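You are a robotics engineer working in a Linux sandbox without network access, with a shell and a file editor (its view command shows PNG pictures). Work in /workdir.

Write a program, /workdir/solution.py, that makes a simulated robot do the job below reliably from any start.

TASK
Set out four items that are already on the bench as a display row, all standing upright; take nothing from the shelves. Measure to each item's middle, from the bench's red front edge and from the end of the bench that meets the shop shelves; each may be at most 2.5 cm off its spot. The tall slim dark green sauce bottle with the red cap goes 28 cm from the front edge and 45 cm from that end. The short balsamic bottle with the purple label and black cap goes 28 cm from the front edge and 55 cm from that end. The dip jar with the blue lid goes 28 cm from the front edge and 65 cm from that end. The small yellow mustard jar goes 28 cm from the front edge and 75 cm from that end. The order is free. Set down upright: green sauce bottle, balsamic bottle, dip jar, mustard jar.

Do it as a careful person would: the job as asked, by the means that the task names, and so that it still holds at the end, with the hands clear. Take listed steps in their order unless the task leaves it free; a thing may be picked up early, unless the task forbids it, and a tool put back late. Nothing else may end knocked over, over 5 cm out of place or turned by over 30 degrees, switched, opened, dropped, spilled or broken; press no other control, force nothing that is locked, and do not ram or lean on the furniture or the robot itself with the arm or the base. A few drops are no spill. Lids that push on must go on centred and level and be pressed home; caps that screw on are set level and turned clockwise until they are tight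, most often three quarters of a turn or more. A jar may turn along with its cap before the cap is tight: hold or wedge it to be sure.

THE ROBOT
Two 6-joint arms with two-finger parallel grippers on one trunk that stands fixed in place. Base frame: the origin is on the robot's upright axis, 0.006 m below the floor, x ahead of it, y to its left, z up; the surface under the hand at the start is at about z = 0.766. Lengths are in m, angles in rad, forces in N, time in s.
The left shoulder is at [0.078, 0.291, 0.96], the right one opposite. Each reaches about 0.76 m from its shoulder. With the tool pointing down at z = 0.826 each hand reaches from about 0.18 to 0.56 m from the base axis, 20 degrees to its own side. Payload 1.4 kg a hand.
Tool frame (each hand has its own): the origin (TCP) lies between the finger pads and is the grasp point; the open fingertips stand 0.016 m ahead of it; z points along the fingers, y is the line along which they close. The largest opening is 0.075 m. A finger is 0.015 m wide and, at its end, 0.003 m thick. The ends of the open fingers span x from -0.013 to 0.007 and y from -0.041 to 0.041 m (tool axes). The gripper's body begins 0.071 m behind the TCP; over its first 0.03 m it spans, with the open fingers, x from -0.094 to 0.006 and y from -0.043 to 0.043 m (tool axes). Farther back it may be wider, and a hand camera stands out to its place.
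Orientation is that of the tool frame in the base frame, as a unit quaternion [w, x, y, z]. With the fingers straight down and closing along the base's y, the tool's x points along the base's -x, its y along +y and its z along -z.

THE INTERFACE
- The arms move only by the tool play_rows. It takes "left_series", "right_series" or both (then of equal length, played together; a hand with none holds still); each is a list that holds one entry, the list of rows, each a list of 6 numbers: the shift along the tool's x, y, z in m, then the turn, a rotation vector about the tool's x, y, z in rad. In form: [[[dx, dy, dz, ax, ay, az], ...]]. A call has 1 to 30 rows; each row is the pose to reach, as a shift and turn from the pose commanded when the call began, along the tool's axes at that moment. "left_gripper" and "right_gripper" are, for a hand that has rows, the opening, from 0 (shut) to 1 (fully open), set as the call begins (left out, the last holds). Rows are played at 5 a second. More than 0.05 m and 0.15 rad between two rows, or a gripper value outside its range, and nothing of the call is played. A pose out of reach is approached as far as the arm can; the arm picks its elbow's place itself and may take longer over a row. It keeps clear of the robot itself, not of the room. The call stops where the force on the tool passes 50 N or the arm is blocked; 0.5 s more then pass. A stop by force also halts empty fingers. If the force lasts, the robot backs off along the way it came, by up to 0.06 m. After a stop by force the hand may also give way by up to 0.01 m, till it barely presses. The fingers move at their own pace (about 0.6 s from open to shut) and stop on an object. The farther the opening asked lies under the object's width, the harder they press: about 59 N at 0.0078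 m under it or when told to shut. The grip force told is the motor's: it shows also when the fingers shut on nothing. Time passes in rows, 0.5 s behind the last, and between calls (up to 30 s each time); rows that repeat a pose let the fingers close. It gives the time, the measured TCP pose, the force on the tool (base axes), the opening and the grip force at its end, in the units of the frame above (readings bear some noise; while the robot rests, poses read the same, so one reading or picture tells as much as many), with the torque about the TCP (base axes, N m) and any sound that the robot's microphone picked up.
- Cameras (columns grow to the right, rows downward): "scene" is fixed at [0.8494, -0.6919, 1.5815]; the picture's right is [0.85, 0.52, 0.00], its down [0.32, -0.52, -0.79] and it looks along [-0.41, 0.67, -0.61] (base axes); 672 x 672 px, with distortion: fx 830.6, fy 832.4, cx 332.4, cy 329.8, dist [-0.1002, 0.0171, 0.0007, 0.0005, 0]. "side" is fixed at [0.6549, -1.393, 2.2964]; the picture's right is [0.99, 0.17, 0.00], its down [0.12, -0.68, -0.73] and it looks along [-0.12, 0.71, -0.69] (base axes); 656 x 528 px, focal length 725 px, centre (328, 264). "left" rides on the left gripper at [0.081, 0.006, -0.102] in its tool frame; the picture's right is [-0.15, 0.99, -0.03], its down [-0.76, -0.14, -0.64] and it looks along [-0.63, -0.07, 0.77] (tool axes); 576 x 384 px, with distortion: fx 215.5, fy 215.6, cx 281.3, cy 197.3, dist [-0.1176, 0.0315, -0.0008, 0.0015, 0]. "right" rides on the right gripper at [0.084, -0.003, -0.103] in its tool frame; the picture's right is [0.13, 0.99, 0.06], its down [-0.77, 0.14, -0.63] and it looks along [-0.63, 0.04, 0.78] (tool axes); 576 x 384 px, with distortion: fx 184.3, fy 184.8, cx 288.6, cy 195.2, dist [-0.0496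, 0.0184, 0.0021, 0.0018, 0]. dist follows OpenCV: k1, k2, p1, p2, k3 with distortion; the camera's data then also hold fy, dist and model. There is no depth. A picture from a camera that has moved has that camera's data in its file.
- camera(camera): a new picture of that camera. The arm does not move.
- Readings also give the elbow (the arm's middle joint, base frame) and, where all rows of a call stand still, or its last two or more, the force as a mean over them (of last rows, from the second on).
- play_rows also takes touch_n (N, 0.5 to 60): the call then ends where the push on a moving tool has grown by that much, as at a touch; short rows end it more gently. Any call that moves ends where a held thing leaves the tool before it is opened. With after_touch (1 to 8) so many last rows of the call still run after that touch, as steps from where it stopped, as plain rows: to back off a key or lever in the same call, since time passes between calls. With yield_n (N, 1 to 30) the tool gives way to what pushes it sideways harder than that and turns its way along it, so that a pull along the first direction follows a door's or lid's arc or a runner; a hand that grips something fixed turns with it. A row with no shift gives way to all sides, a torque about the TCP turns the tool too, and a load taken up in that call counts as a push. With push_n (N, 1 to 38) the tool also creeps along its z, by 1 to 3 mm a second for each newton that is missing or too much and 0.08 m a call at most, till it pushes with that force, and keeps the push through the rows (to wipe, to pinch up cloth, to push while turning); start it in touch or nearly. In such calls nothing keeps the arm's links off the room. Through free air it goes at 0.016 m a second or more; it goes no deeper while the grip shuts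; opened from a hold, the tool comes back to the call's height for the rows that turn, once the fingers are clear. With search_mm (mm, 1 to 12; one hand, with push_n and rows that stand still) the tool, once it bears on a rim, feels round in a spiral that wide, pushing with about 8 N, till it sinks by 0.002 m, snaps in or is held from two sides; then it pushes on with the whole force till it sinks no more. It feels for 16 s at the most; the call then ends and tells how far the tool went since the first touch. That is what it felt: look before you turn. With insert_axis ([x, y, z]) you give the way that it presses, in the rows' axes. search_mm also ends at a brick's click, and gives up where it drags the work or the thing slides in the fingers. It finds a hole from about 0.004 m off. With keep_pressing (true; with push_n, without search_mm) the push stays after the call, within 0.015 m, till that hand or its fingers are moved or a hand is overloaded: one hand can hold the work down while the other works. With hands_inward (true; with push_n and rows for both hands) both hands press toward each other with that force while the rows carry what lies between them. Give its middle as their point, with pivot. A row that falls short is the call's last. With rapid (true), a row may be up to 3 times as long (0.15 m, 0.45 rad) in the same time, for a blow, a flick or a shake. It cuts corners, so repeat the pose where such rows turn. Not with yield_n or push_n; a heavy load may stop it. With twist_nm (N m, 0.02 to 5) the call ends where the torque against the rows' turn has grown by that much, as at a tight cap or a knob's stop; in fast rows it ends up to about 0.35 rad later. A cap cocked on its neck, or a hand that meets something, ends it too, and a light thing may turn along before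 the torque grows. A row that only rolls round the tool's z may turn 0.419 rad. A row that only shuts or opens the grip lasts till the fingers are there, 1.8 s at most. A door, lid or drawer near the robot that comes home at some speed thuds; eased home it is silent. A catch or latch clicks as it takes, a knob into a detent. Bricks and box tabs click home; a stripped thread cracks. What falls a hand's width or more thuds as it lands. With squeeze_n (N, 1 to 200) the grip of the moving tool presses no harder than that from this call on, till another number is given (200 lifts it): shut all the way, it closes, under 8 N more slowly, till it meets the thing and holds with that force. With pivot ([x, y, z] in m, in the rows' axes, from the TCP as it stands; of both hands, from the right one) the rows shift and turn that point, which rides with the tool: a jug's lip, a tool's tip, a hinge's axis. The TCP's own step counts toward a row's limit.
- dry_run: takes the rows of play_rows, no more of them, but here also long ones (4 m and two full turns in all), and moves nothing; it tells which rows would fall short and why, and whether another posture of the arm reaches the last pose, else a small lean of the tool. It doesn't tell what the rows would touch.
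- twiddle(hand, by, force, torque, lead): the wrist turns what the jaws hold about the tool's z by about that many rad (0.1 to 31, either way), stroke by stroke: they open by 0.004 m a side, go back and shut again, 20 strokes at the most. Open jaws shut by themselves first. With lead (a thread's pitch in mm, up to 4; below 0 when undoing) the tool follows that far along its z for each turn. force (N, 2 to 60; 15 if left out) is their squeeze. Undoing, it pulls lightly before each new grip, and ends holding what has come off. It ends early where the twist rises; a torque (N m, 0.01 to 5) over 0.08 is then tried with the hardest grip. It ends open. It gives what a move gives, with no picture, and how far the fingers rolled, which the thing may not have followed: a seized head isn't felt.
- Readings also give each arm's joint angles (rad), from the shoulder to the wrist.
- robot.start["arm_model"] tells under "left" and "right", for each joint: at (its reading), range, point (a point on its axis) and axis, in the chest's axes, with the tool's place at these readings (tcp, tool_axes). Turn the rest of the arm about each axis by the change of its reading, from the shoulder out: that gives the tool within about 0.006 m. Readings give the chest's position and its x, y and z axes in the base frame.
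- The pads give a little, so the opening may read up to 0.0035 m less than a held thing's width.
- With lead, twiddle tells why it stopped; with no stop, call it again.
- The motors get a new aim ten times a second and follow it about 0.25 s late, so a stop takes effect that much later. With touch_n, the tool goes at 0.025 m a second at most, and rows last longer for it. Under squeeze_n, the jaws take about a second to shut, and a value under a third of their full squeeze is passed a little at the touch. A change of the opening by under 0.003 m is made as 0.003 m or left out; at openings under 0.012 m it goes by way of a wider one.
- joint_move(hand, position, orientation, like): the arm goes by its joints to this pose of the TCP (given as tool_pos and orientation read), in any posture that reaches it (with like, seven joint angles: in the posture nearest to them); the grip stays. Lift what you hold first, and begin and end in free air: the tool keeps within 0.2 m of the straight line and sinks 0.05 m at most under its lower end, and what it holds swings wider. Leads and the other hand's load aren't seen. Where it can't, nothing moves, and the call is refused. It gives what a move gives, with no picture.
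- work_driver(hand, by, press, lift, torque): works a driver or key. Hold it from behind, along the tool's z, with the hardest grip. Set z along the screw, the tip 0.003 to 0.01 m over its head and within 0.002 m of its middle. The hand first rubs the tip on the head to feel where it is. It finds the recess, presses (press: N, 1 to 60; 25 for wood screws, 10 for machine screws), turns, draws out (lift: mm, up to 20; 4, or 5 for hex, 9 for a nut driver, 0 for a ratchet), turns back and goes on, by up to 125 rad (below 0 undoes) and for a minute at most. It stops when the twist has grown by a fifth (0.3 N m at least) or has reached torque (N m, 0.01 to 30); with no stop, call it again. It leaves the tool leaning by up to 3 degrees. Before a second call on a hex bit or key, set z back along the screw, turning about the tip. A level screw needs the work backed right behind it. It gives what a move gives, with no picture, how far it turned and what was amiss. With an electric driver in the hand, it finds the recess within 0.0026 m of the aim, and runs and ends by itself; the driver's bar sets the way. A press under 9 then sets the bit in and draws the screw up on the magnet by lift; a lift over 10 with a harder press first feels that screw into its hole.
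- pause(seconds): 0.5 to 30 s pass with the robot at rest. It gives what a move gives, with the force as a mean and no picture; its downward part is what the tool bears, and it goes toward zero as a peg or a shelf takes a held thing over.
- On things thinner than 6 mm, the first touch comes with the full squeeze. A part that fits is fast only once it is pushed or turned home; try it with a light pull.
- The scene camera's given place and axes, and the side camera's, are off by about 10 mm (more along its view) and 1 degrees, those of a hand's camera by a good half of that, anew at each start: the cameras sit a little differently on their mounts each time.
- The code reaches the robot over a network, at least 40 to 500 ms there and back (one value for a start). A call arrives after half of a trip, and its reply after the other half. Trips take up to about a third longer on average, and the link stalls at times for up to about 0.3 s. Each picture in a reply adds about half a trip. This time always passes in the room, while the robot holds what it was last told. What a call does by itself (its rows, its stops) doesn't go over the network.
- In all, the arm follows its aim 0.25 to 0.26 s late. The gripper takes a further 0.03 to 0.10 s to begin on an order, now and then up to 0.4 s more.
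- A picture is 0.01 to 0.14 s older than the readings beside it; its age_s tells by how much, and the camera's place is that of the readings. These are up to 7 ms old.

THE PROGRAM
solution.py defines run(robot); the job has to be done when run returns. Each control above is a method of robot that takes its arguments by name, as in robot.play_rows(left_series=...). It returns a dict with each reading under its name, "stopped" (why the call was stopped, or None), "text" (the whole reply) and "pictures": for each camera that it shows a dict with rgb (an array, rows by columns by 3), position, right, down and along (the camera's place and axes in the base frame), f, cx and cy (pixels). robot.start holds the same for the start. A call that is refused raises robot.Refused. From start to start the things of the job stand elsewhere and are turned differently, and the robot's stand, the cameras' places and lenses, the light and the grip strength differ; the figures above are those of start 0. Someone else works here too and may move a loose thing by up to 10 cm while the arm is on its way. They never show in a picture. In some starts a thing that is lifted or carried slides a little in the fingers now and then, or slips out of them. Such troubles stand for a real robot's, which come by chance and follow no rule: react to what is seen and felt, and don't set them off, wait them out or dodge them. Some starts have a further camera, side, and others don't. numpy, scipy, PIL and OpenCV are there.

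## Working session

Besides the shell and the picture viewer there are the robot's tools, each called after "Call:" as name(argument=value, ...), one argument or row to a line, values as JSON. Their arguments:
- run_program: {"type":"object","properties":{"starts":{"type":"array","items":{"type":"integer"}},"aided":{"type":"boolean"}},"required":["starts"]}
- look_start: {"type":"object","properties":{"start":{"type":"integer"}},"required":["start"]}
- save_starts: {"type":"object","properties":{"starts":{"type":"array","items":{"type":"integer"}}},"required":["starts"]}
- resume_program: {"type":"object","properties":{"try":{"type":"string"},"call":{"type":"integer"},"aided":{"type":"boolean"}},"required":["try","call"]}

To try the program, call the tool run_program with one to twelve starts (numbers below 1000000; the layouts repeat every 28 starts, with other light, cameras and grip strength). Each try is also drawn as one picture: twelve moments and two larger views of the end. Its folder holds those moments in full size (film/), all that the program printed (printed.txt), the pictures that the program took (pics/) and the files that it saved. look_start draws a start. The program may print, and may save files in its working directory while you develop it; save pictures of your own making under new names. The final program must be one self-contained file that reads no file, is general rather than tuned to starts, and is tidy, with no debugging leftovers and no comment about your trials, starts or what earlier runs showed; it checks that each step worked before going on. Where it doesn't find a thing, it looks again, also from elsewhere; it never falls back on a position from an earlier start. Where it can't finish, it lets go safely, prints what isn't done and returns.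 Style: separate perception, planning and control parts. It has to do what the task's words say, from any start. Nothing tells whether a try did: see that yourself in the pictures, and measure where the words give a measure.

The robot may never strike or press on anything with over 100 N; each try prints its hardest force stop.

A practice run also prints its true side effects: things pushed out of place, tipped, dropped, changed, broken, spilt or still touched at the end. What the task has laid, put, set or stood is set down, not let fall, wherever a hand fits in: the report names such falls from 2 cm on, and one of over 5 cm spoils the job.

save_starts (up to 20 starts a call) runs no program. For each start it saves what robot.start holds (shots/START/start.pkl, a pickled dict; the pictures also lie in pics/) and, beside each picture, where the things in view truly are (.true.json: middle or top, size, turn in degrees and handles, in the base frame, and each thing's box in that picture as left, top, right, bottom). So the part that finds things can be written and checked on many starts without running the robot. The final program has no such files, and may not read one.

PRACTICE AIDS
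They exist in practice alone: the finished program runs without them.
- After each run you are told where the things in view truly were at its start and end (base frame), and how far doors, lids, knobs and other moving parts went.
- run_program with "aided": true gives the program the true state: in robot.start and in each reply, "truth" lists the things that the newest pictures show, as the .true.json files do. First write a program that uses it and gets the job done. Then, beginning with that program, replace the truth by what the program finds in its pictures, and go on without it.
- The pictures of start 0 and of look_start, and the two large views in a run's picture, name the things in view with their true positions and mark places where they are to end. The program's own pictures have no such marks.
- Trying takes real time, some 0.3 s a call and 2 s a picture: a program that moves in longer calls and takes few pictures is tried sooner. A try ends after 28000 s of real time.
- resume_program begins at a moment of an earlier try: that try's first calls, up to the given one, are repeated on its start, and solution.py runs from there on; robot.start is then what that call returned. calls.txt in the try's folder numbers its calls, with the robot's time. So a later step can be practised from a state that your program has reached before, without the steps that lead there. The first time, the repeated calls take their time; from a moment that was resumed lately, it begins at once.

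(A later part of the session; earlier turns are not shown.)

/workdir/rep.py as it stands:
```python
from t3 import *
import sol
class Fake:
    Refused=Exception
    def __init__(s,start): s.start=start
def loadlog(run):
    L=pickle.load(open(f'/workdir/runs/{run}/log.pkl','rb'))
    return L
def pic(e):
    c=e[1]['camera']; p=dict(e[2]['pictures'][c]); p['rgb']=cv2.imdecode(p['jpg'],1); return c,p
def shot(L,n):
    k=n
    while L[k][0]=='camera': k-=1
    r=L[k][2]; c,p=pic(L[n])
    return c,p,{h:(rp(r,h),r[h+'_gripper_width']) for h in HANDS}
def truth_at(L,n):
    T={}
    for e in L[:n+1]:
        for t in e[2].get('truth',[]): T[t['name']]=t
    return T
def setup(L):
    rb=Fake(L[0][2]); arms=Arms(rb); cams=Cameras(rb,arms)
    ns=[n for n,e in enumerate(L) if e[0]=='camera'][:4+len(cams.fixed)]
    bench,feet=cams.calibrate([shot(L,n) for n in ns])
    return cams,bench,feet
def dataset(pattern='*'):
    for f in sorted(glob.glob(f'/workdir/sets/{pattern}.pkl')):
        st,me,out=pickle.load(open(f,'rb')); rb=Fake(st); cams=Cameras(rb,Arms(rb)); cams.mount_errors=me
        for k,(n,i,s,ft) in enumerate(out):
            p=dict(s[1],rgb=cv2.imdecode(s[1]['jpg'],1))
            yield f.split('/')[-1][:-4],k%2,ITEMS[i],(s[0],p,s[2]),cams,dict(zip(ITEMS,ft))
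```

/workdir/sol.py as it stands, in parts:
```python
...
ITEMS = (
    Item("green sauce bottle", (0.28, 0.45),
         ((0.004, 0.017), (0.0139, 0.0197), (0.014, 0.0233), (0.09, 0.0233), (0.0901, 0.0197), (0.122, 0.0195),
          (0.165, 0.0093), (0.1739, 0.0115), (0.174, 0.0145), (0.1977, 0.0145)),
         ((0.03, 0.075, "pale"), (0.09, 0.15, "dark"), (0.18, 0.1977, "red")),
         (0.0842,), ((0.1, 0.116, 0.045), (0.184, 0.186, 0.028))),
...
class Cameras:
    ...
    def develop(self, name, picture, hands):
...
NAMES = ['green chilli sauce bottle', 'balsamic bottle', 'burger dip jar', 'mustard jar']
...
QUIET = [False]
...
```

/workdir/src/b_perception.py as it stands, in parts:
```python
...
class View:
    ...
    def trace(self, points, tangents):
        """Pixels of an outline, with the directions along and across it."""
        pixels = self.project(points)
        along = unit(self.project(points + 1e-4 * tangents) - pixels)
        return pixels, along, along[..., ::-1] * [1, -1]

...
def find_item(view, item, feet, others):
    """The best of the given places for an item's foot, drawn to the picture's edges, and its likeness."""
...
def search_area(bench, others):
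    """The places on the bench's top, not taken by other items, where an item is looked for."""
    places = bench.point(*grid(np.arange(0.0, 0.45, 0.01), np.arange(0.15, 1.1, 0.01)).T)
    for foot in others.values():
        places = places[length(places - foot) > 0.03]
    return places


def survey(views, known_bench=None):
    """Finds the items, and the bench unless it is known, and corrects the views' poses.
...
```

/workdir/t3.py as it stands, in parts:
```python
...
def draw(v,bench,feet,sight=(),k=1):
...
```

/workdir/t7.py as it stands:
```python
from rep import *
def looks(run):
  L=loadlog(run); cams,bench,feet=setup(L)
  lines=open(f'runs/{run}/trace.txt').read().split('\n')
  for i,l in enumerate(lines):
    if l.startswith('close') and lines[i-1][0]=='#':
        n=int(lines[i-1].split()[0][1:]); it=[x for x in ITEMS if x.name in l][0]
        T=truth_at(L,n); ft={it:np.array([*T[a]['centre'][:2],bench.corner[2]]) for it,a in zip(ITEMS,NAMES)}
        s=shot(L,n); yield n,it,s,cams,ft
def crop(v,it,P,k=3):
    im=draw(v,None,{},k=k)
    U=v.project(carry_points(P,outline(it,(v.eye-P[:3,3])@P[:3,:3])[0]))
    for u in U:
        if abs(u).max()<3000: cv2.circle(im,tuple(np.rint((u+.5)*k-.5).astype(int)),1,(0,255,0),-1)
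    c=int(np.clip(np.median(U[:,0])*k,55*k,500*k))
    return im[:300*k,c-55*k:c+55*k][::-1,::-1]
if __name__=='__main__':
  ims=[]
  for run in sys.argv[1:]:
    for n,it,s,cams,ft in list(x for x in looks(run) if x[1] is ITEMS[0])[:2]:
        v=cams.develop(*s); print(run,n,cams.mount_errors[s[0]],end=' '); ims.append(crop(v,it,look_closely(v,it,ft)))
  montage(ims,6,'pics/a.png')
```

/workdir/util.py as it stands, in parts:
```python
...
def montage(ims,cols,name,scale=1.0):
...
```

```bash
cd /workdir && sed -n 56,82p runs/010_start25/trace.txt | cut -c1-200; echo; grep -n -B30 -A3 "^#174" runs/010_start25/trace.txt | cut -c1-200; grep -n -B14 -A3 "^#78" runs/010_start22/trace.txt | cut -c1-200
```

```text
#28 t 46.000 {} right 7 [0.3898, -0.1961, 1.0107] F [-0.6, -0.8, 1.0] w 0.0 43.1 
   moved right left over [ 1.324  1.005 -7.912] [-0.013  0.107 -0.048]
#29 camera scene
#30 t 48.700 {} right 6 [0.3928, -0.1954, 0.9056] F [1.1, 0.9, 2.5] w 0.0 43.5 
   moved right left over [-1.676  0.305 -4.494] [-0.098  0.205  0.173]
#31 camera scene
#32 camera right
close dip jar score -1.900 colours 0.753 [-2.761 -1.791 -3.19 ]
#33 t 53.200 {} right 5 [0.4221, -0.1856, 0.8701] F [-5.1, -1.2, 4.9] w 0.0 42.9 
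      TRUE burger dip jar [0.456, -0.172, 0.806] tilt 0 foot 0.756 cap [0.456, -0.172, 0.851]
   moved right left over [ -5.079  -2.333 -13.156] [-0.731  2.317  0.175]
#34 camera right
close dip jar score -2.316 colours 0.750 [ 9.693  2.898 -2.731]
#35 t 56.400 {} right 3 [0.4457, -0.1781, 0.8693] F [-4.4, -1.2, 7.6] w 0.0 43.5 
      TRUE burger dip jar [0.481, -0.165, 0.806] tilt 0 foot 0.756 cap [0.481, -0.165, 0.851]
   moved right left over [-15.312  -4.578 -14.343] [-1.212  3.797  0.138]
#36 t 57.800 {} right 4 [0.4454, -0.1782, 0.8687] F [-1.4, -1.0, 11.6] w 0.0 42.8 
   moved right left over [-15.012  -4.478 -13.743] [-1.178  3.801  0.03 ]
#37 t 59.200 {} right 4 [0.4445, -0.1788, 0.868] F [-0.4, 1.0, 12.7] w 0.0 43.6 
   moved right left over [-14.112  -3.878 -13.043] [-1.094  3.485 -0.093]
#38 t 61.000 {} right 6 [0.4953, -0.1616, 0.8628] F [-4.4, -2.8, 19.1] w 0.0 42.8 
      TRUE burger dip jar [0.535, -0.148, 0.806] tilt 0 foot 0.756 cap [0.535, -0.148, 0.851]
   moved right left over [-39.194 -12.995 -46.343] [-3.71  11.631 -0.113]
#39 t 63.200 {} right 8 [0.491, -0.1639, 0.8554] F [-3.5, -0.7, 27.6] w 0.0 42.8 
   moved right left over [-34.894 -10.695 -38.943] [-3.364 10.329 -0.177]
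#40 t 65.800 {} right 7 [0.5034, -0.1589, 0.8691] F [-3.4, -1.0, 2.1] w 0.0 42.3 STOP stopped in row 7 (right hand): the arm was blocked (hand on something outside); the commanded pose is now the meas
      TRUE burger dip jar [0.539, -0.147, 0.806] tilt 0 foot 0.756 cap [0.539, -0.147, 0.851]

319-close dip jar score -2.377 colours 0.719 [-0.055  0.858 -2.545]
320-#161 t 270.500 {} right 4 [0.5115, -0.1584, 0.8498] F [-1.6, -0.5, 0.5] w 0.0749 0.1  stops so far: 1
321-   moved right left over [1.137 2.176 2.792] [ 0.188 -0.182  0.2  ]
322-#162 t 272.300 {} right 6 [0.5437, -0.1489, 0.8191] F [-3.6, -0.9, 1.4] w 0.0749 0.1  stops so far: 1
323-   moved right left over [-2.193  1.577 -2.511] [0.09  0.169 0.308]
324-#163 t 274.600 {'squeeze_n': 40.0, 'right_gripper': 0.0} right 6 [0.5444, -0.1472, 0.8198] F [-3.9, -1.28, 1.04] w 0.0616 32.8  stops so far: 1
325-      TRUE burger dip jar [0.54, -0.149, 0.806] tilt 0 foot 0.756 cap [0.54, -0.149, 0.851]
326-#164 camera scene
327-#165 t 276.500 {} right 3 [0.5434, -0.1474, 0.8207] F [2.7, 1.3, -2.5] w 0.0616 33.5  stops so far: 1
328-      TRUE burger dip jar [0.539, -0.149, 0.807] tilt 1 foot 0.756 cap [0.54, -0.149, 0.851]
329-   moved right left over [-1.893  0.077  7.889] [ 0.104 -0.044  0.042]
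330-#166 t 277.700 {} right 3 [0.5354, -0.1502, 0.8217] F [0.5, -0.5, -4.2] w 0.0616 33.5  stops so far: 1
331-      TRUE burger dip jar [0.53, -0.152, 0.807] tilt 3 foot 0.755 cap [0.532, -0.151, 0.852]
332-   moved right left over [ 6.107  2.877 17.989] [ 0.693 -2.193  0.022]
333-#167 t 279.000 {} right 3 [0.5277, -0.1531, 0.824] F [-0.3, 0.1, -5.9] w 0.0616 33.6  stops so far: 1
334-      TRUE burger dip jar [0.522, -0.155, 0.809] tilt 5 foot 0.756 cap [0.525, -0.154, 0.853]
335-   moved right left over [13.807  5.777 25.789] [ 1.31  -4.122  0.163]
336-#168 t 280.200 {} right 3 [0.5274, -0.1534, 0.831] F [-1.2, -0.5, -5.8] w 0.0616 33.5  stops so far: 1
337-      TRUE burger dip jar [0.521, -0.155, 0.816] tilt 5 foot 0.763 cap [0.525, -0.154, 0.86]
338-   moved right left over [14.107  6.077 26.589] [ 1.31  -4.122  0.163]
339-#169 t 283.800 {} right 15 [0.5627, -0.0217, 0.8596] F [-4.6, -3.6, -0.8] w 0.0578 30.2  stops so far: 1
340-      TRUE burger dip jar [0.552, -0.038, 0.807] tilt 2 foot 0.756 cap [0.551, -0.037, 0.852]
341-   moved right left over [-3.034  5.847 -2.011] [0.385 0.765 1.219]
342-   expect [545.044 -20.402 819.8  ]
343-#170 t 285.000 {} right 3 [0.5629, -0.0212, 0.8591] F [-4.4, -4.1, 1.8] w 0.0578 30.1  stops so far: 1
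344-#171 t 286.800 {} right 6 [0.5603, -0.0208, 0.8602] F [5.8, 2.0, 0.9] w 0.0578 30.3  stops so far: 1
345-      TRUE burger dip jar [0.552, -0.036, 0.808] tilt 4 foot 0.755 cap [0.549, -0.036, 0.852]
346-#172 t 288.200 {'squeeze_n': 40.0, 'right_gripper': 0.85} right 3 [0.5578, -0.0221, 0.857] F [5.25, 1.76, 0.83] w 0.0636 0.0  stops so far: 1
347-      TRUE burger dip jar [0.55, -0.035, 0.806] tilt 0 foot 0.756 cap [0.55, -0.035, 0.851]
348-#173 t 289.600 {'squeeze_n': 40.0, 'right_gripper': 1.0} right 3 [0.5518, -0.0231, 0.8533] F [1.01, 0.0, 0.63] w 0.0747 0.1  stops so far: 1
349:#174 t 292.200 {} right 10 [0.5069, -0.0683, 0.9193] F [4.3, 2.0, -0.5] w 0.0747 0.0  stops so far: 1
350-      TRUE burger dip jar [0.54, -0.037, 0.806] tilt 0 foot 0.756 cap [0.54, -0.037, 0.851]
351-way 0.036
352-#175 t 295.900 {} right 15 [0.2742, -0.358, 1.0195] F [2.3, -0.2, 2.2] w 0.0747 0.0  stops so far: 1
143-#72 t 131.000 {} right 2 [0.3279, -0.2224, 0.8282] F [-0.7, -0.1, -4.6] w 0.0626 35.9 
144-      TRUE burger dip jar [0.325, -0.224, 0.817] tilt 3 foot 0.765 cap [0.328, -0.224, 0.861]
145-   moved right left over [11.169  2.323 12.709] [ 0.658 -2.482  0.42 ]
146-#73 t 137.300 {} right 28 [0.504, -0.029, 0.8291] F [-5.9, -3.1, -2.9] w 0.0626 36.1 
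147-      TRUE burger dip jar [0.502, -0.03, 0.817] tilt 3 foot 0.764 cap [0.504, -0.028, 0.861]
148-   moved right left over [ 6.49   7.102 11.809] [ 1.341 -1.76   0.364]
149-   expect [499.153 -23.623 816.3  ]
150-#74 t 139.300 {} right 6 [0.5071, -0.0269, 0.8195] F [0.1, -1.5, 0.1] w 0.0626 36.4 
151-      TRUE burger dip jar [0.505, -0.028, 0.807] tilt 3 foot 0.755 cap [0.507, -0.027, 0.852]
152-#75 t 141.200 {} right 6 [0.5048, -0.0279, 0.8183] F [5.2, 0.1, 2.9] w 0.0626 36.5 
153-      TRUE burger dip jar [0.504, -0.029, 0.806] tilt 1 foot 0.756 cap [0.504, -0.028, 0.851]
154-#76 t 142.800 {'squeeze_n': 40.0, 'right_gripper': 0.91} right 3 [0.5027, -0.0271, 0.816] F [3.52, 0.49, 1.6] w 0.0688 0.5 
155-      TRUE burger dip jar [0.504, -0.03, 0.806] tilt 0 foot 0.756 cap [0.504, -0.03, 0.85]
156-#77 t 144.100 {'squeeze_n': 40.0, 'right_gripper': 1.0} right 3 [0.5026, -0.0271, 0.816] F [2.21, -0.02, 0.73] w 0.0747 0.0 
157:#78 t 146.800 {} right 10 [0.4756, -0.0743, 0.8893] F [4.9, 2.9, -0.5] w 0.0747 0.1 
158-      TRUE burger dip jar [0.501, -0.038, 0.806] tilt 0 foot 0.756 cap [0.501, -0.038, 0.85]
159-way 0.035
160-#79 t 150.700 {} right 15 [0.2719, -0.3577, 1.0193] F [0.5, 1.5, 0.5] w 0.0747 0.1 
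```

```bash
cd /workdir && cat t11.py; cat t3.py | head -60
```

```text
from t7 import *
ims=[]
for a in sys.argv[1:]:
    pat,i=a.split(':')
    for run,stage,it,s,cams,ft in dataset(pat):
        if stage and it is ITEMS[int(i)]:
            v=cams.develop(*s); print(run,cams.mount_errors[s[0]],end=' '); ims.append(crop(v,it,look_closely(v,it,ft))[150:]); break
montage(ims,6,'pics/a.png')
from t1 import *
def draw(v,bench,feet,sight=(),k=1):
    im=cv2.resize(((v.rgb/255.)**0.7*255).astype(np.uint8),None,fx=k,fy=k,interpolation=cv2.INTER_CUBIC)
    def dots(U,c):
        for u in U:
            if abs(u).max()<3000: cv2.circle(im,tuple(np.rint((u+.5)*k-.5).astype(int)),1 if k>1 else 0,c,-1)
    for it,f in feet.items(): dots(v.project(outline(it,v.eye-f)[0]+f),(0,255,0))
    if bench:
        dots(v.project(bench.point(0,np.arange(0,1.2,.01))),(255,255,0)); dots(v.project(bench.point(np.arange(0,.4,.01),0)),(255,255,0))
    for s in sight:
        if s.view is v: dots(s.pixels,(255,0,255))
    cs,_=cv2.findContours((v.robot_depth<50).astype(np.uint8),cv2.RETR_LIST,cv2.CHAIN_APPROX_NONE); cv2.drawContours(im,[c*k for c in cs],-1,(0,255,255),1)
    return im
def calviews(d):
    V=mkviews(d); M={}
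    for h in HANDS:
        T=rp(d,h); m=find_mount_error([V[h]],[T]); M[h]=m
        v=View(d['pictures'][h],T[:3,3],T[:3,:3]@m); v.cover(V[h].parts); v.balance(grid(np.arange(.3,.58,.02),np.arange(-.3,.5,.02),[0.76])); V[h]=v
    return V,M
if __name__=='__main__':
  ims=[]; RES=[]
  for s in range(32):
    d=load(s);T=truth(s); t=time.time()
    V,M=calviews(d); views=list(V.values())
    bench,feet=survey(views)
    z=T['mustard jar']['foot_top_z'][0]
    tf={it:np.array([*T[n]['centre'][:2],z]) for it,n in zip(ITEMS,NAMES)}
    err=np.array([feet[it]-tf[it] for it in feet])*1000
    est=np.array([bench.measures(feet[it]) for it in feet])
    sg,off=survey.last
    if s in (2,3): ims+=[draw(v,bench,feet,sg) for v in views]
    b2=Bench(bench.corner.copy(),bench.heading); f2=dict(tf); b2.corner[2]=z
    b=T.get('stocking bench')
    adjust(sg,b2,f2,views,{},True,(3,1,1,.7,.7))
    print(s,len(feet),'mean err',err.mean(0).round(0),'rel',abs(err-err.mean(0)).max().round(1),'hd %.1f'%np.degrees(bench.heading),b and (b['yaw']+90,b2.measures(np.array(b['top']))),'goalerr',(1000*(bench.point(.28,.6)-b2.point(.28,.6))).round(0),'rot',*[np.degrees(V[h].shift[:3]).round(1) for h in HANDS],*[(1000*V[h].shift[3:]).round(0) for h in HANDS],'%.0fs'%(time.time()-t))
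    for q,o in zip(sg,off):
        if q.item:
            P=q.points+feet[q.item]; rad=unit(q.points*[1,1,0])
            g=np.sum((q.view.project(P+.001*rad)-q.view.project(P))*q.across,-1)
            RES+=[(ITEMS.index(q.item),p[2],-a/c,length(P[0]-q.view.eye)) for p,a,c in zip(q.points,o,g) if abs(c)>.4]
  montage(ims,4,'pics/a.png',0.7); np.save('res.npy',RES)
```

```bash
cd /workdir && cat > t12.py <<'E'
from rep import *
QUIET[0]=True
L=loadlog(sys.argv[1]); cams,bench,feet=setup(L)
ns=list(map(int,sys.argv[2:])); views=[cams.develop(*shot(L,n)) for n in ns]
T=truth_at(L,ns[-1])
for it,nm in zip(ITEMS,NAMES):
    print(nm,T[nm]['centre'],[find_item(v,it,search_area(bench,{}),{}) for v in views])
b,feet=survey(views,bench); print(feet.values(),[v.shift for v in views])
montage([draw(v,bench,feet,survey.last[0],2) for v in views],2,'pics/a.png',0.7)
E
python t12.py 010_start26 58 59 60
```

```text
green chilli sauce bottle [0.567, 0.228, 0.862] [(array([0.657, 0.248, 0.761]), np.float64(0.5648200605942068)), (array([0.698, 0.542, 0.761]), np.float64(0.6985812071985714)), (array([0.57 , 0.229, 0.761]), np.float64(0.8574251024644797))]
balsamic bottle [0.566, 0.135, 0.832] [(array([0.516, 0.13 , 0.761]), np.float64(0.7648941412403573)), (array([ 0.507, -0.086,  0.761]), np.float64(0.2)), (array([0.571, 0.131, 0.761]), np.float64(0.5407394338732692))]
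burger dip jar [0.468, -0.157, 0.815] [(array([ 0.398, -0.137,  0.761]), np.float64(0.6957171159653552)), (array([ 0.474, -0.164,  0.761]), np.float64(0.675480558780582)), (array([ 0.469, -0.159,  0.761]), np.float64(0.7322362511525784))]
mustard jar [0.442, -0.015, 0.807] [(array([ 0.385, -0.006,  0.761]), np.float64(0.7436892745516868)), (array([ 0.452, -0.027,  0.761]), np.float64(0.6723172529518274)), (array([ 0.444, -0.017,  0.761]), np.float64(0.6766547675438077))]
dict_values([array([0.613, 0.239, 0.761]), array([0.569, 0.135, 0.761]), array([ 0.469, -0.158,  0.761]), array([ 0.444, -0.017,  0.761])]) [array([-0.018, -0.034,  0.083,  0.001,  0.004,  0.002]), array([ 0.007,  0.001,  0.024, -0.003,  0.   ,  0.001]), array([ 0.,  0.,  0., -0., -0.,  0.])]
```

View /workdir/pics/a.png

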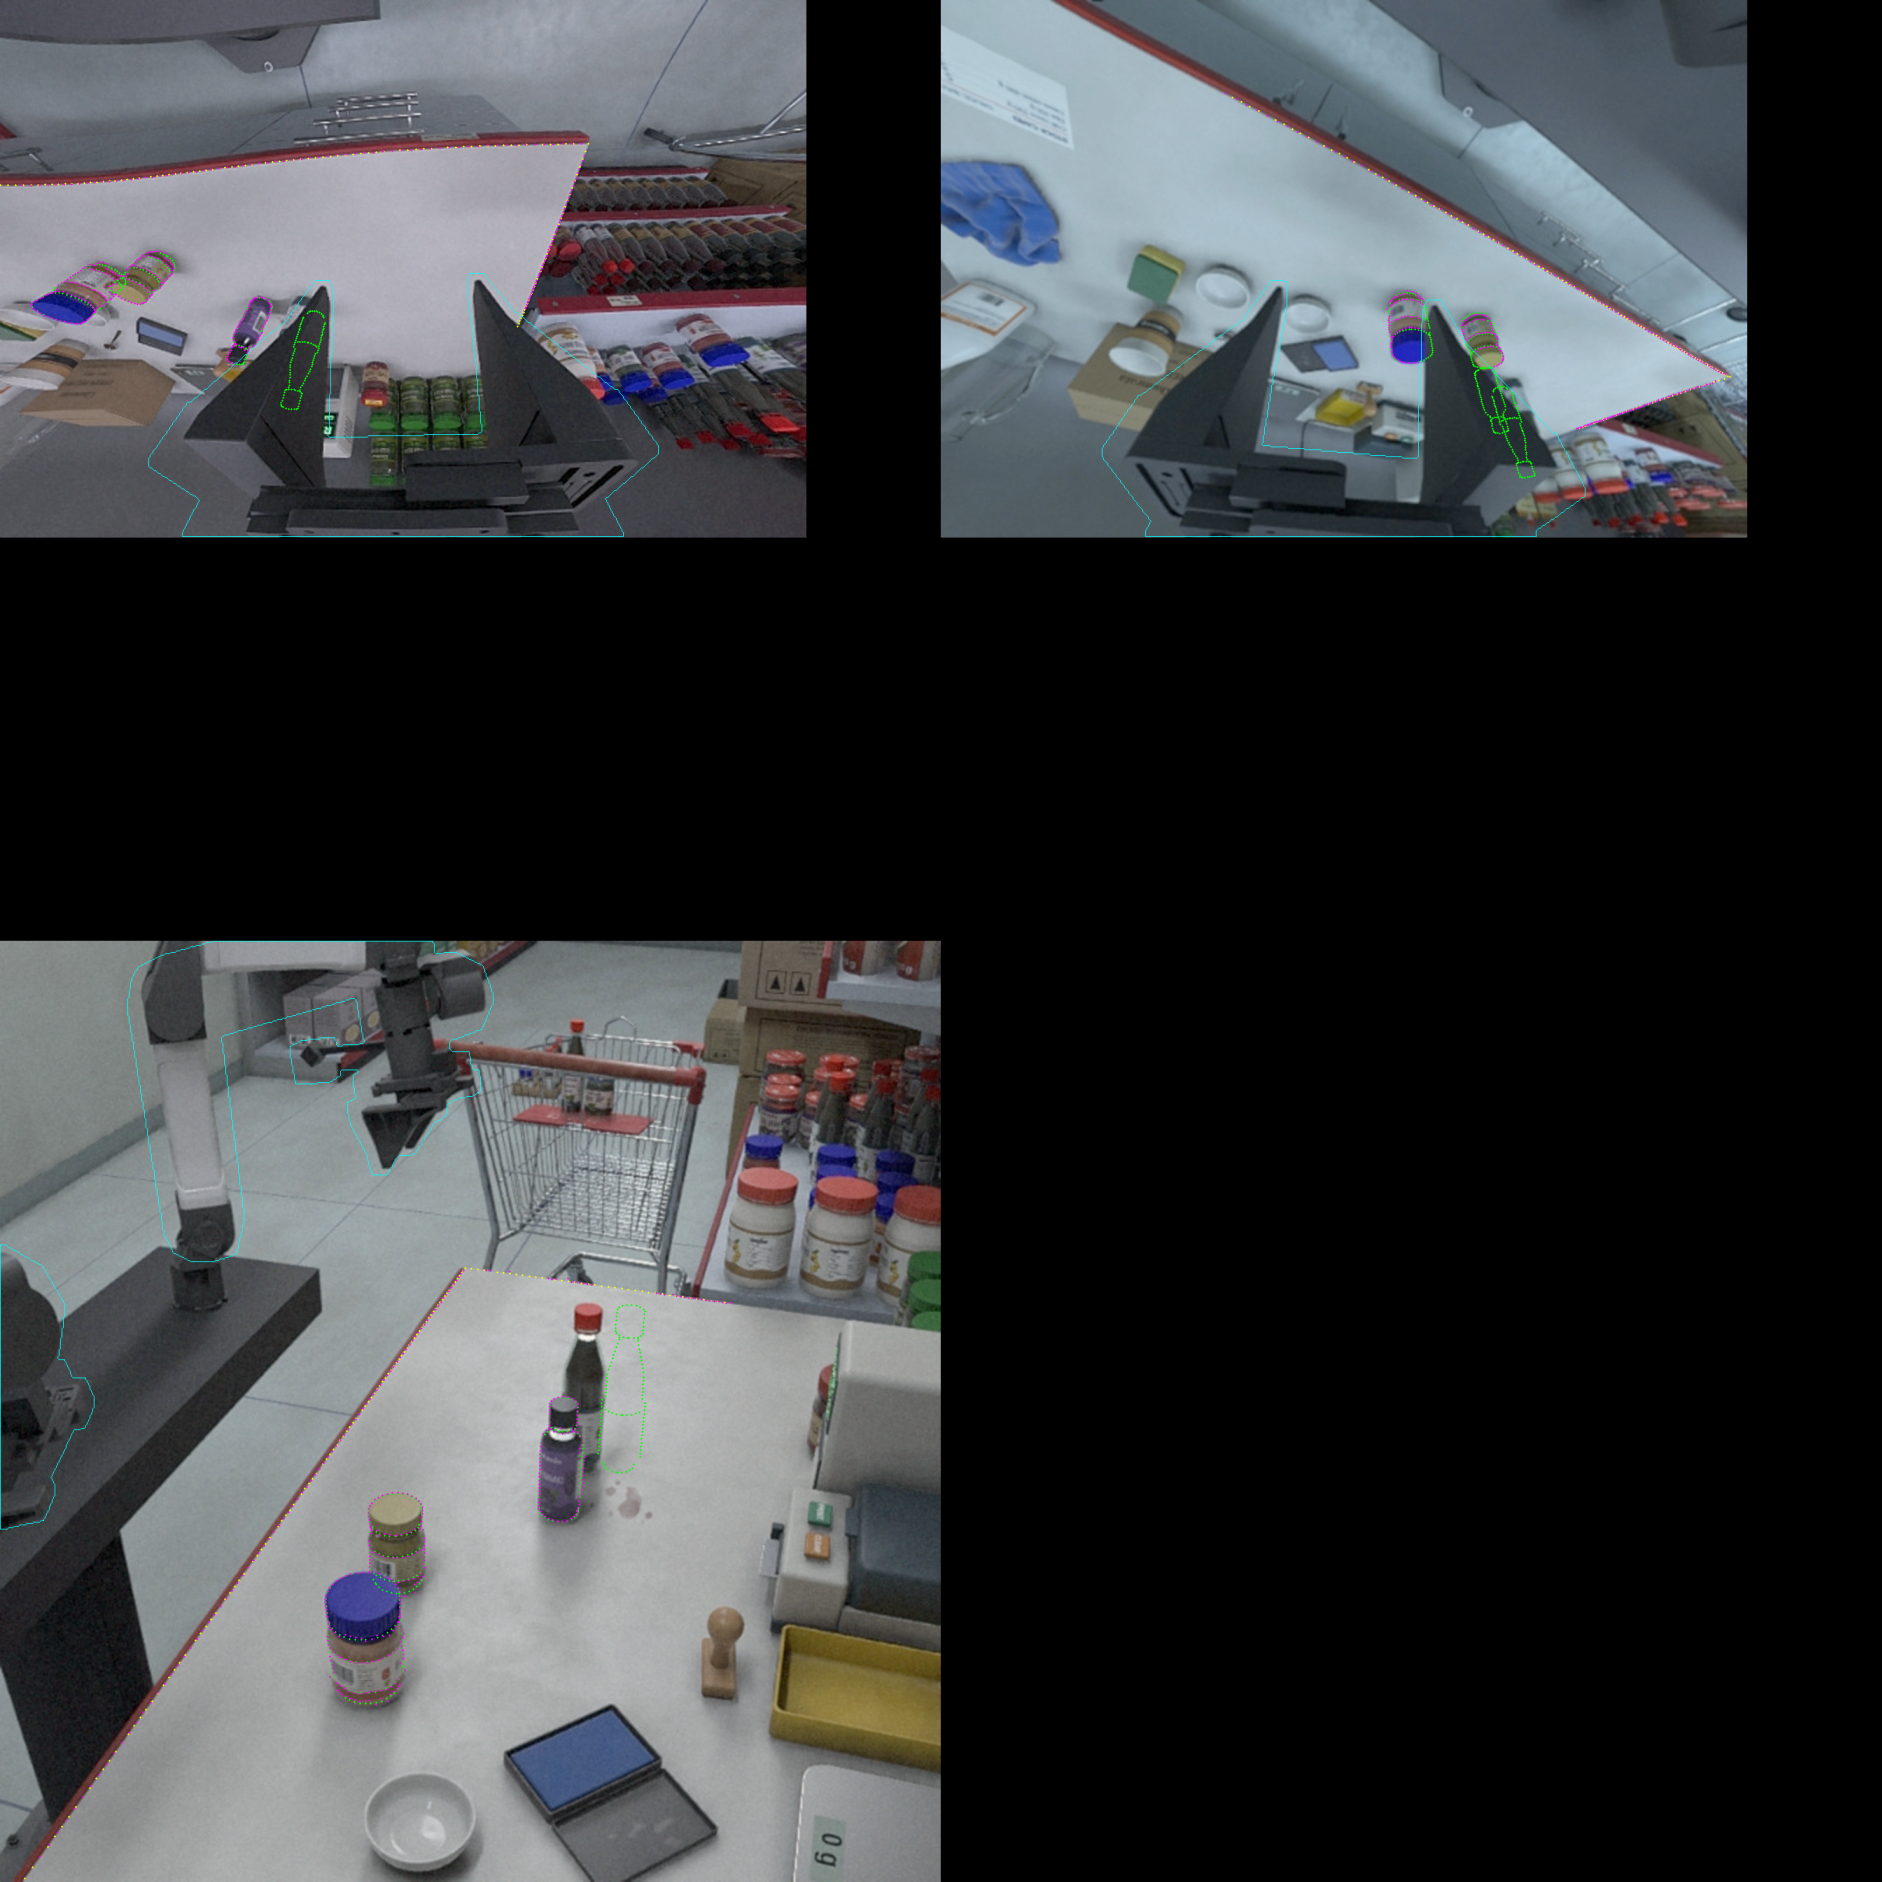

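```bash
cd /workdir && cat > leftover.py <<'E'
import re,glob,numpy as np
R=[]
for f in sorted(glob.glob('runs/0[01][0-9]*/trace.txt')):
    if int(f[5:8])<7: continue
    inside=False
    for l in open(f):
        if l.startswith('close'): inside=True
        if "_gripper': 0.0" in l or l.startswith('PRINT'): inside=False
        if l.startswith('#') and ' F [' in l: F=eval(re.search(r' F (\[.*?\])',l).group(1)); n=l.split()[0]
        if inside and 'left over' in l:
            v=np.array(re.search(r'\[(.*?)\]',l).group(1).split(),float); R.append((np.linalg.norm(v),f[5:-10],n,v,F))
R.sort(key=lambda r:-r[0]); print(len(R))
for r in R[:22]: print(*r)
E
python leftover.py
```

```text
405
72.48683266635396 010_start25 #40 [-47.294 -15.695 -52.643] [-3.4, -1.0, 2.1]
62.0702288540972 010_start25 #38 [-39.194 -12.995 -46.343] [-4.4, -2.8, 19.1]
53.37163581903781 010_start25 #39 [-34.894 -10.695 -38.943] [-3.5, -0.7, 27.6]
25.074883010694187 010_start25 #159 [18.829  5.401 15.654] [-4.1, -1.0, 1.1]
21.474102472513255 010_start25 #35 [-15.312  -4.578 -14.343] [-4.4, -1.2, 7.6]
20.83945001673509 010_start25 #36 [-15.012  -4.478 -13.743] [-1.4, -1.0, 11.6]
19.603756706305045 010_start25 #37 [-14.112  -3.878 -13.043] [-0.4, 1.0, 12.7]
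15.039796374951358 007_start2 #47 [ 1.451 -3.457 14.565] [9.3, 7.9, -1.5]
14.294036029057713 010_start25 #33 [ -5.079  -2.333 -13.156] [-5.1, -1.2, 4.9]
14.277244306938226 007_start2 #49 [ -0.33    2.889 -13.978] [-4.6, -4.9, 0.1]
12.248967099310864 009_start21 #77 [ -6.109   1.233 -10.545] [-6.6, 5.8, 1.1]
9.992514048026152 009_start16 #142 [-5.867 -1.902 -7.862] [-6.4, -4.6, -1.8]
8.777444047101639 009_start16 #145 [3.008 0.702 8.216] [6.6, 4.4, 1.1]
8.460889669532394 008_start14 #77 [ 4.933 -1.121  6.782] [-3.0, 0.1, 0.5]
8.438857031612752 009_start21 #171 [6.332 3.772 4.11 ] [-2.8, -2.0, 1.1]
8.278993960621062 008_start14 #19 [-2.261 -0.316 -7.958] [-1.1, 1.5, 1.3]
8.202577338861243 008_start14 #109 [ 4.075  6.059 -3.737] [-3.2, -2.2, 0.0]
8.192125121114788 009_start20 #75 [ 3.909 -3.568  6.253] [-1.7, 1.9, 1.0]
8.003895051785724 009_start21 #169 [6.512 1.864 4.264] [-3.7, -1.8, -0.3]
7.996776975757171 007_start2 #19 [-3.427 -2.913  6.612] [3.6, 3.5, -1.2]
7.910881303622245 008_start13 #141 [4.249 0.431 6.659] [-3.2, 1.5, 0.7]
7.907299791964385 009_start14 #46 [ 3.051  3.242 -6.535] [-2.7, -2.4, 0.0]
```

```bash
cd /workdir && grep -B12 -A8 "^#159" runs/010_start25/trace.txt | cut -c1-200; grep -B12 -A10 "^#47" runs/007_start2/trace.txt | cut -c1-200;  grep -B10 -A10 "^#77" runs/009_start21/trace.txt | cut -c1-200
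```

```text
#153 camera scene
state [0.314 0.648 0.753] -3.740 [0.563 0.175] [0.559 0.072] [ 0.541 -0.149] [ 0.413 -0.06 ] bench [0.279 0.455] [0.282 0.559] [0.278 0.78 ] [0.144 0.7  ]
plan dip jar 0.012 1.403 ('right', np.float64(45.0), np.float64(0.06641774900609143), array([17.454, 33.62 , 49.785]), array([0.278, 0.78 , 0.275, 0.718, 0.272, 0.655]))
way 0.033
#154 t 260.100 {} right 10 [0.4746, -0.1701, 0.9905] F [-2.0, -0.7, 0.4] w 0.0749 0.2  stops so far: 1
   moved right left over [ 4.959  2.1   11.185] [ 1.49  -4.485 -0.423]
#155 camera scene
#156 t 262.800 {} right 6 [0.4697, -0.1721, 0.8849] F [-0.1, 0.1, 2.9] w 0.0749 0.0  stops so far: 1
   moved right left over [ 9.859  4.1   10.844] [ 1.502 -4.158 -0.254]
#157 camera scene
#158 camera right
close dip jar score -2.128 colours 0.752 [ 0.319 -1.112 -4.683]
#159 t 267.200 {} right 5 [0.4919, -0.1641, 0.8371] F [-4.1, -1.0, 1.1] w 0.0749 0.0  stops so far: 1
   moved right left over [18.829  5.401 15.654] [ 1.687 -5.396 -0.229]
#160 camera right
close dip jar score -2.377 colours 0.719 [-0.055  0.858 -2.545]
#161 t 270.500 {} right 4 [0.5115, -0.1584, 0.8498] F [-1.6, -0.5, 0.5] w 0.0749 0.1  stops so far: 1
   moved right left over [1.137 2.176 2.792] [ 0.188 -0.182  0.2  ]
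#162 t 272.300 {} right 6 [0.5437, -0.1489, 0.8191] F [-3.6, -0.9, 1.4] w 0.0749 0.1  stops so far: 1
   moved right left over [-2.193  1.577 -2.511] [0.09  0.169 0.308]
#163 t 274.600 {'squeeze_n': 40.0, 'right_gripper': 0.0} right 6 [0.5444, -0.1472, 0.8198] F [-3.9, -1.28, 1.04] w 0.0616 32.8  stops so far: 1
#39 camera scene
#40 camera side
#41 t 59.900 {} right 5 [0.4794, 0.137, 0.9611] F [3.2, 2.1, 2.1] w 0.075 0.0 
   moved right left over [-3.645 -3.233 -8.872] [-0.902  0.541  0.205]
#42 camera scene
#43 camera side
#44 camera right
close green sauce bottle colours 0.771 edges 0.507 [2.088 0.986] [ 8.434 21.44  -1.774]
#45 t 64.100 {} right 6 [0.5015, 0.1883, 0.9181] F [-5.4, -5.1, -0.3] w 0.075 0.0 
   moved right left over [-3.332 -1.552 -5.889] [-0.523  0.923 -0.59 ]
#46 camera right
close green sauce bottle colours 0.814 edges 0.491 [3.895 1.737] [ 4.27  10.143 -0.465]
#47 t 66.000 {} right 3 [0.4936, 0.1772, 0.8965] F [9.3, 7.9, -1.5] w 0.075 0.1 
   moved right left over [ 1.451 -3.457 14.565] [ 1.212 -0.879  0.234]
#48 t 67.100 {} right 3 [0.4956, 0.1742, 0.9128] F [3.8, 4.8, -1.3] w 0.075 0.0 
   moved right left over [-0.549 -0.457 -1.735] [-0.263 -0.031 -0.137]
#49 t 68.900 {} right 6 [0.5046, 0.1997, 0.8891] F [-4.6, -4.9, 0.1] w 0.075 0.0 
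   moved right left over [ -0.33    2.889 -13.978] [-0.632  0.377 -0.498]
#50 t 70.100 {} right 3 [0.5053, 0.2033, 0.876] F [-5.3, -5.9, 0.7] w 0.075 0.1 
   moved right left over [-1.03  -0.711 -0.878] [-0.309  0.28   0.154]
#51 t 72.900 {'squeeze_n': 40.0, 'right_gripper': 0.0} right 6 [0.5054, 0.2037, 0.8766] F [-1.88, -2.33, 0.91] w 0.0456 41.7 
      TRUE green chilli sauce bottle [0.498, 0.195, 0.864] tilt 0 foot 0.767 cap [0.498, 0.195, 0.955]
#52 camera scene
#71 t 151.900 {} left 7 [0.4819, -0.0833, 0.8892] F [1.3, -0.3, 1.9] w 0.075 0.0 
   moved left left over [ -5.885   0.6   -11.148] [ 1.312  0.87  -0.426]
#72 camera scene
#73 camera side
#74 camera left
close mustard jar score -2.425 colours 0.849 [  2.348  11.651 -14.395]
#75 t 159.400 {} left 5 [0.5011, -0.0988, 0.8299] F [-4.6, 3.9, 0.8] w 0.075 0.0 
   moved left left over [-2.254  0.862 -4.577] [ 0.351  0.473 -0.303]
#76 camera left
close mustard jar score -2.913 colours 0.606 [  7.362   7.614 -11.965]
#77 t 164.000 {} left 7 [0.5285, -0.1294, 0.8] F [-6.6, 5.8, 1.1] w 0.075 0.1 
   moved left left over [ -6.109   1.233 -10.545] [ 1.315  1.137 -0.03 ]
#78 t 165.500 {} left 3 [0.5221, -0.1288, 0.7904] F [-5.3, 4.6, 1.2] w 0.075 0.0 
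   moved left left over [ 0.291  0.633 -0.945] [-0.185 -0.128  0.079]
#79 t 168.500 {'squeeze_n': 40.0, 'left_gripper': 0.0} left 6 [0.522, -0.1296, 0.7905] F [-2.97, 3.3, 1.13] w 0.0524 36.3 
      TRUE mustard jar [0.517, -0.136, 0.805] tilt 0 foot 0.763 cap [0.517, -0.136, 0.843]
#80 camera scene
#81 camera side
#82 t 172.600 {} left 3 [0.5213, -0.1289, 0.7912] F [-3.1, 3.9, -0.9] w 0.0524 36.1 
      TRUE mustard jar [0.516, -0.136, 0.805] tilt 0 foot 0.763 cap [0.517, -0.136, 0.843]
   moved left left over [ 1.091  0.733 10.255] [-0.408 -0.469  0.137]
```

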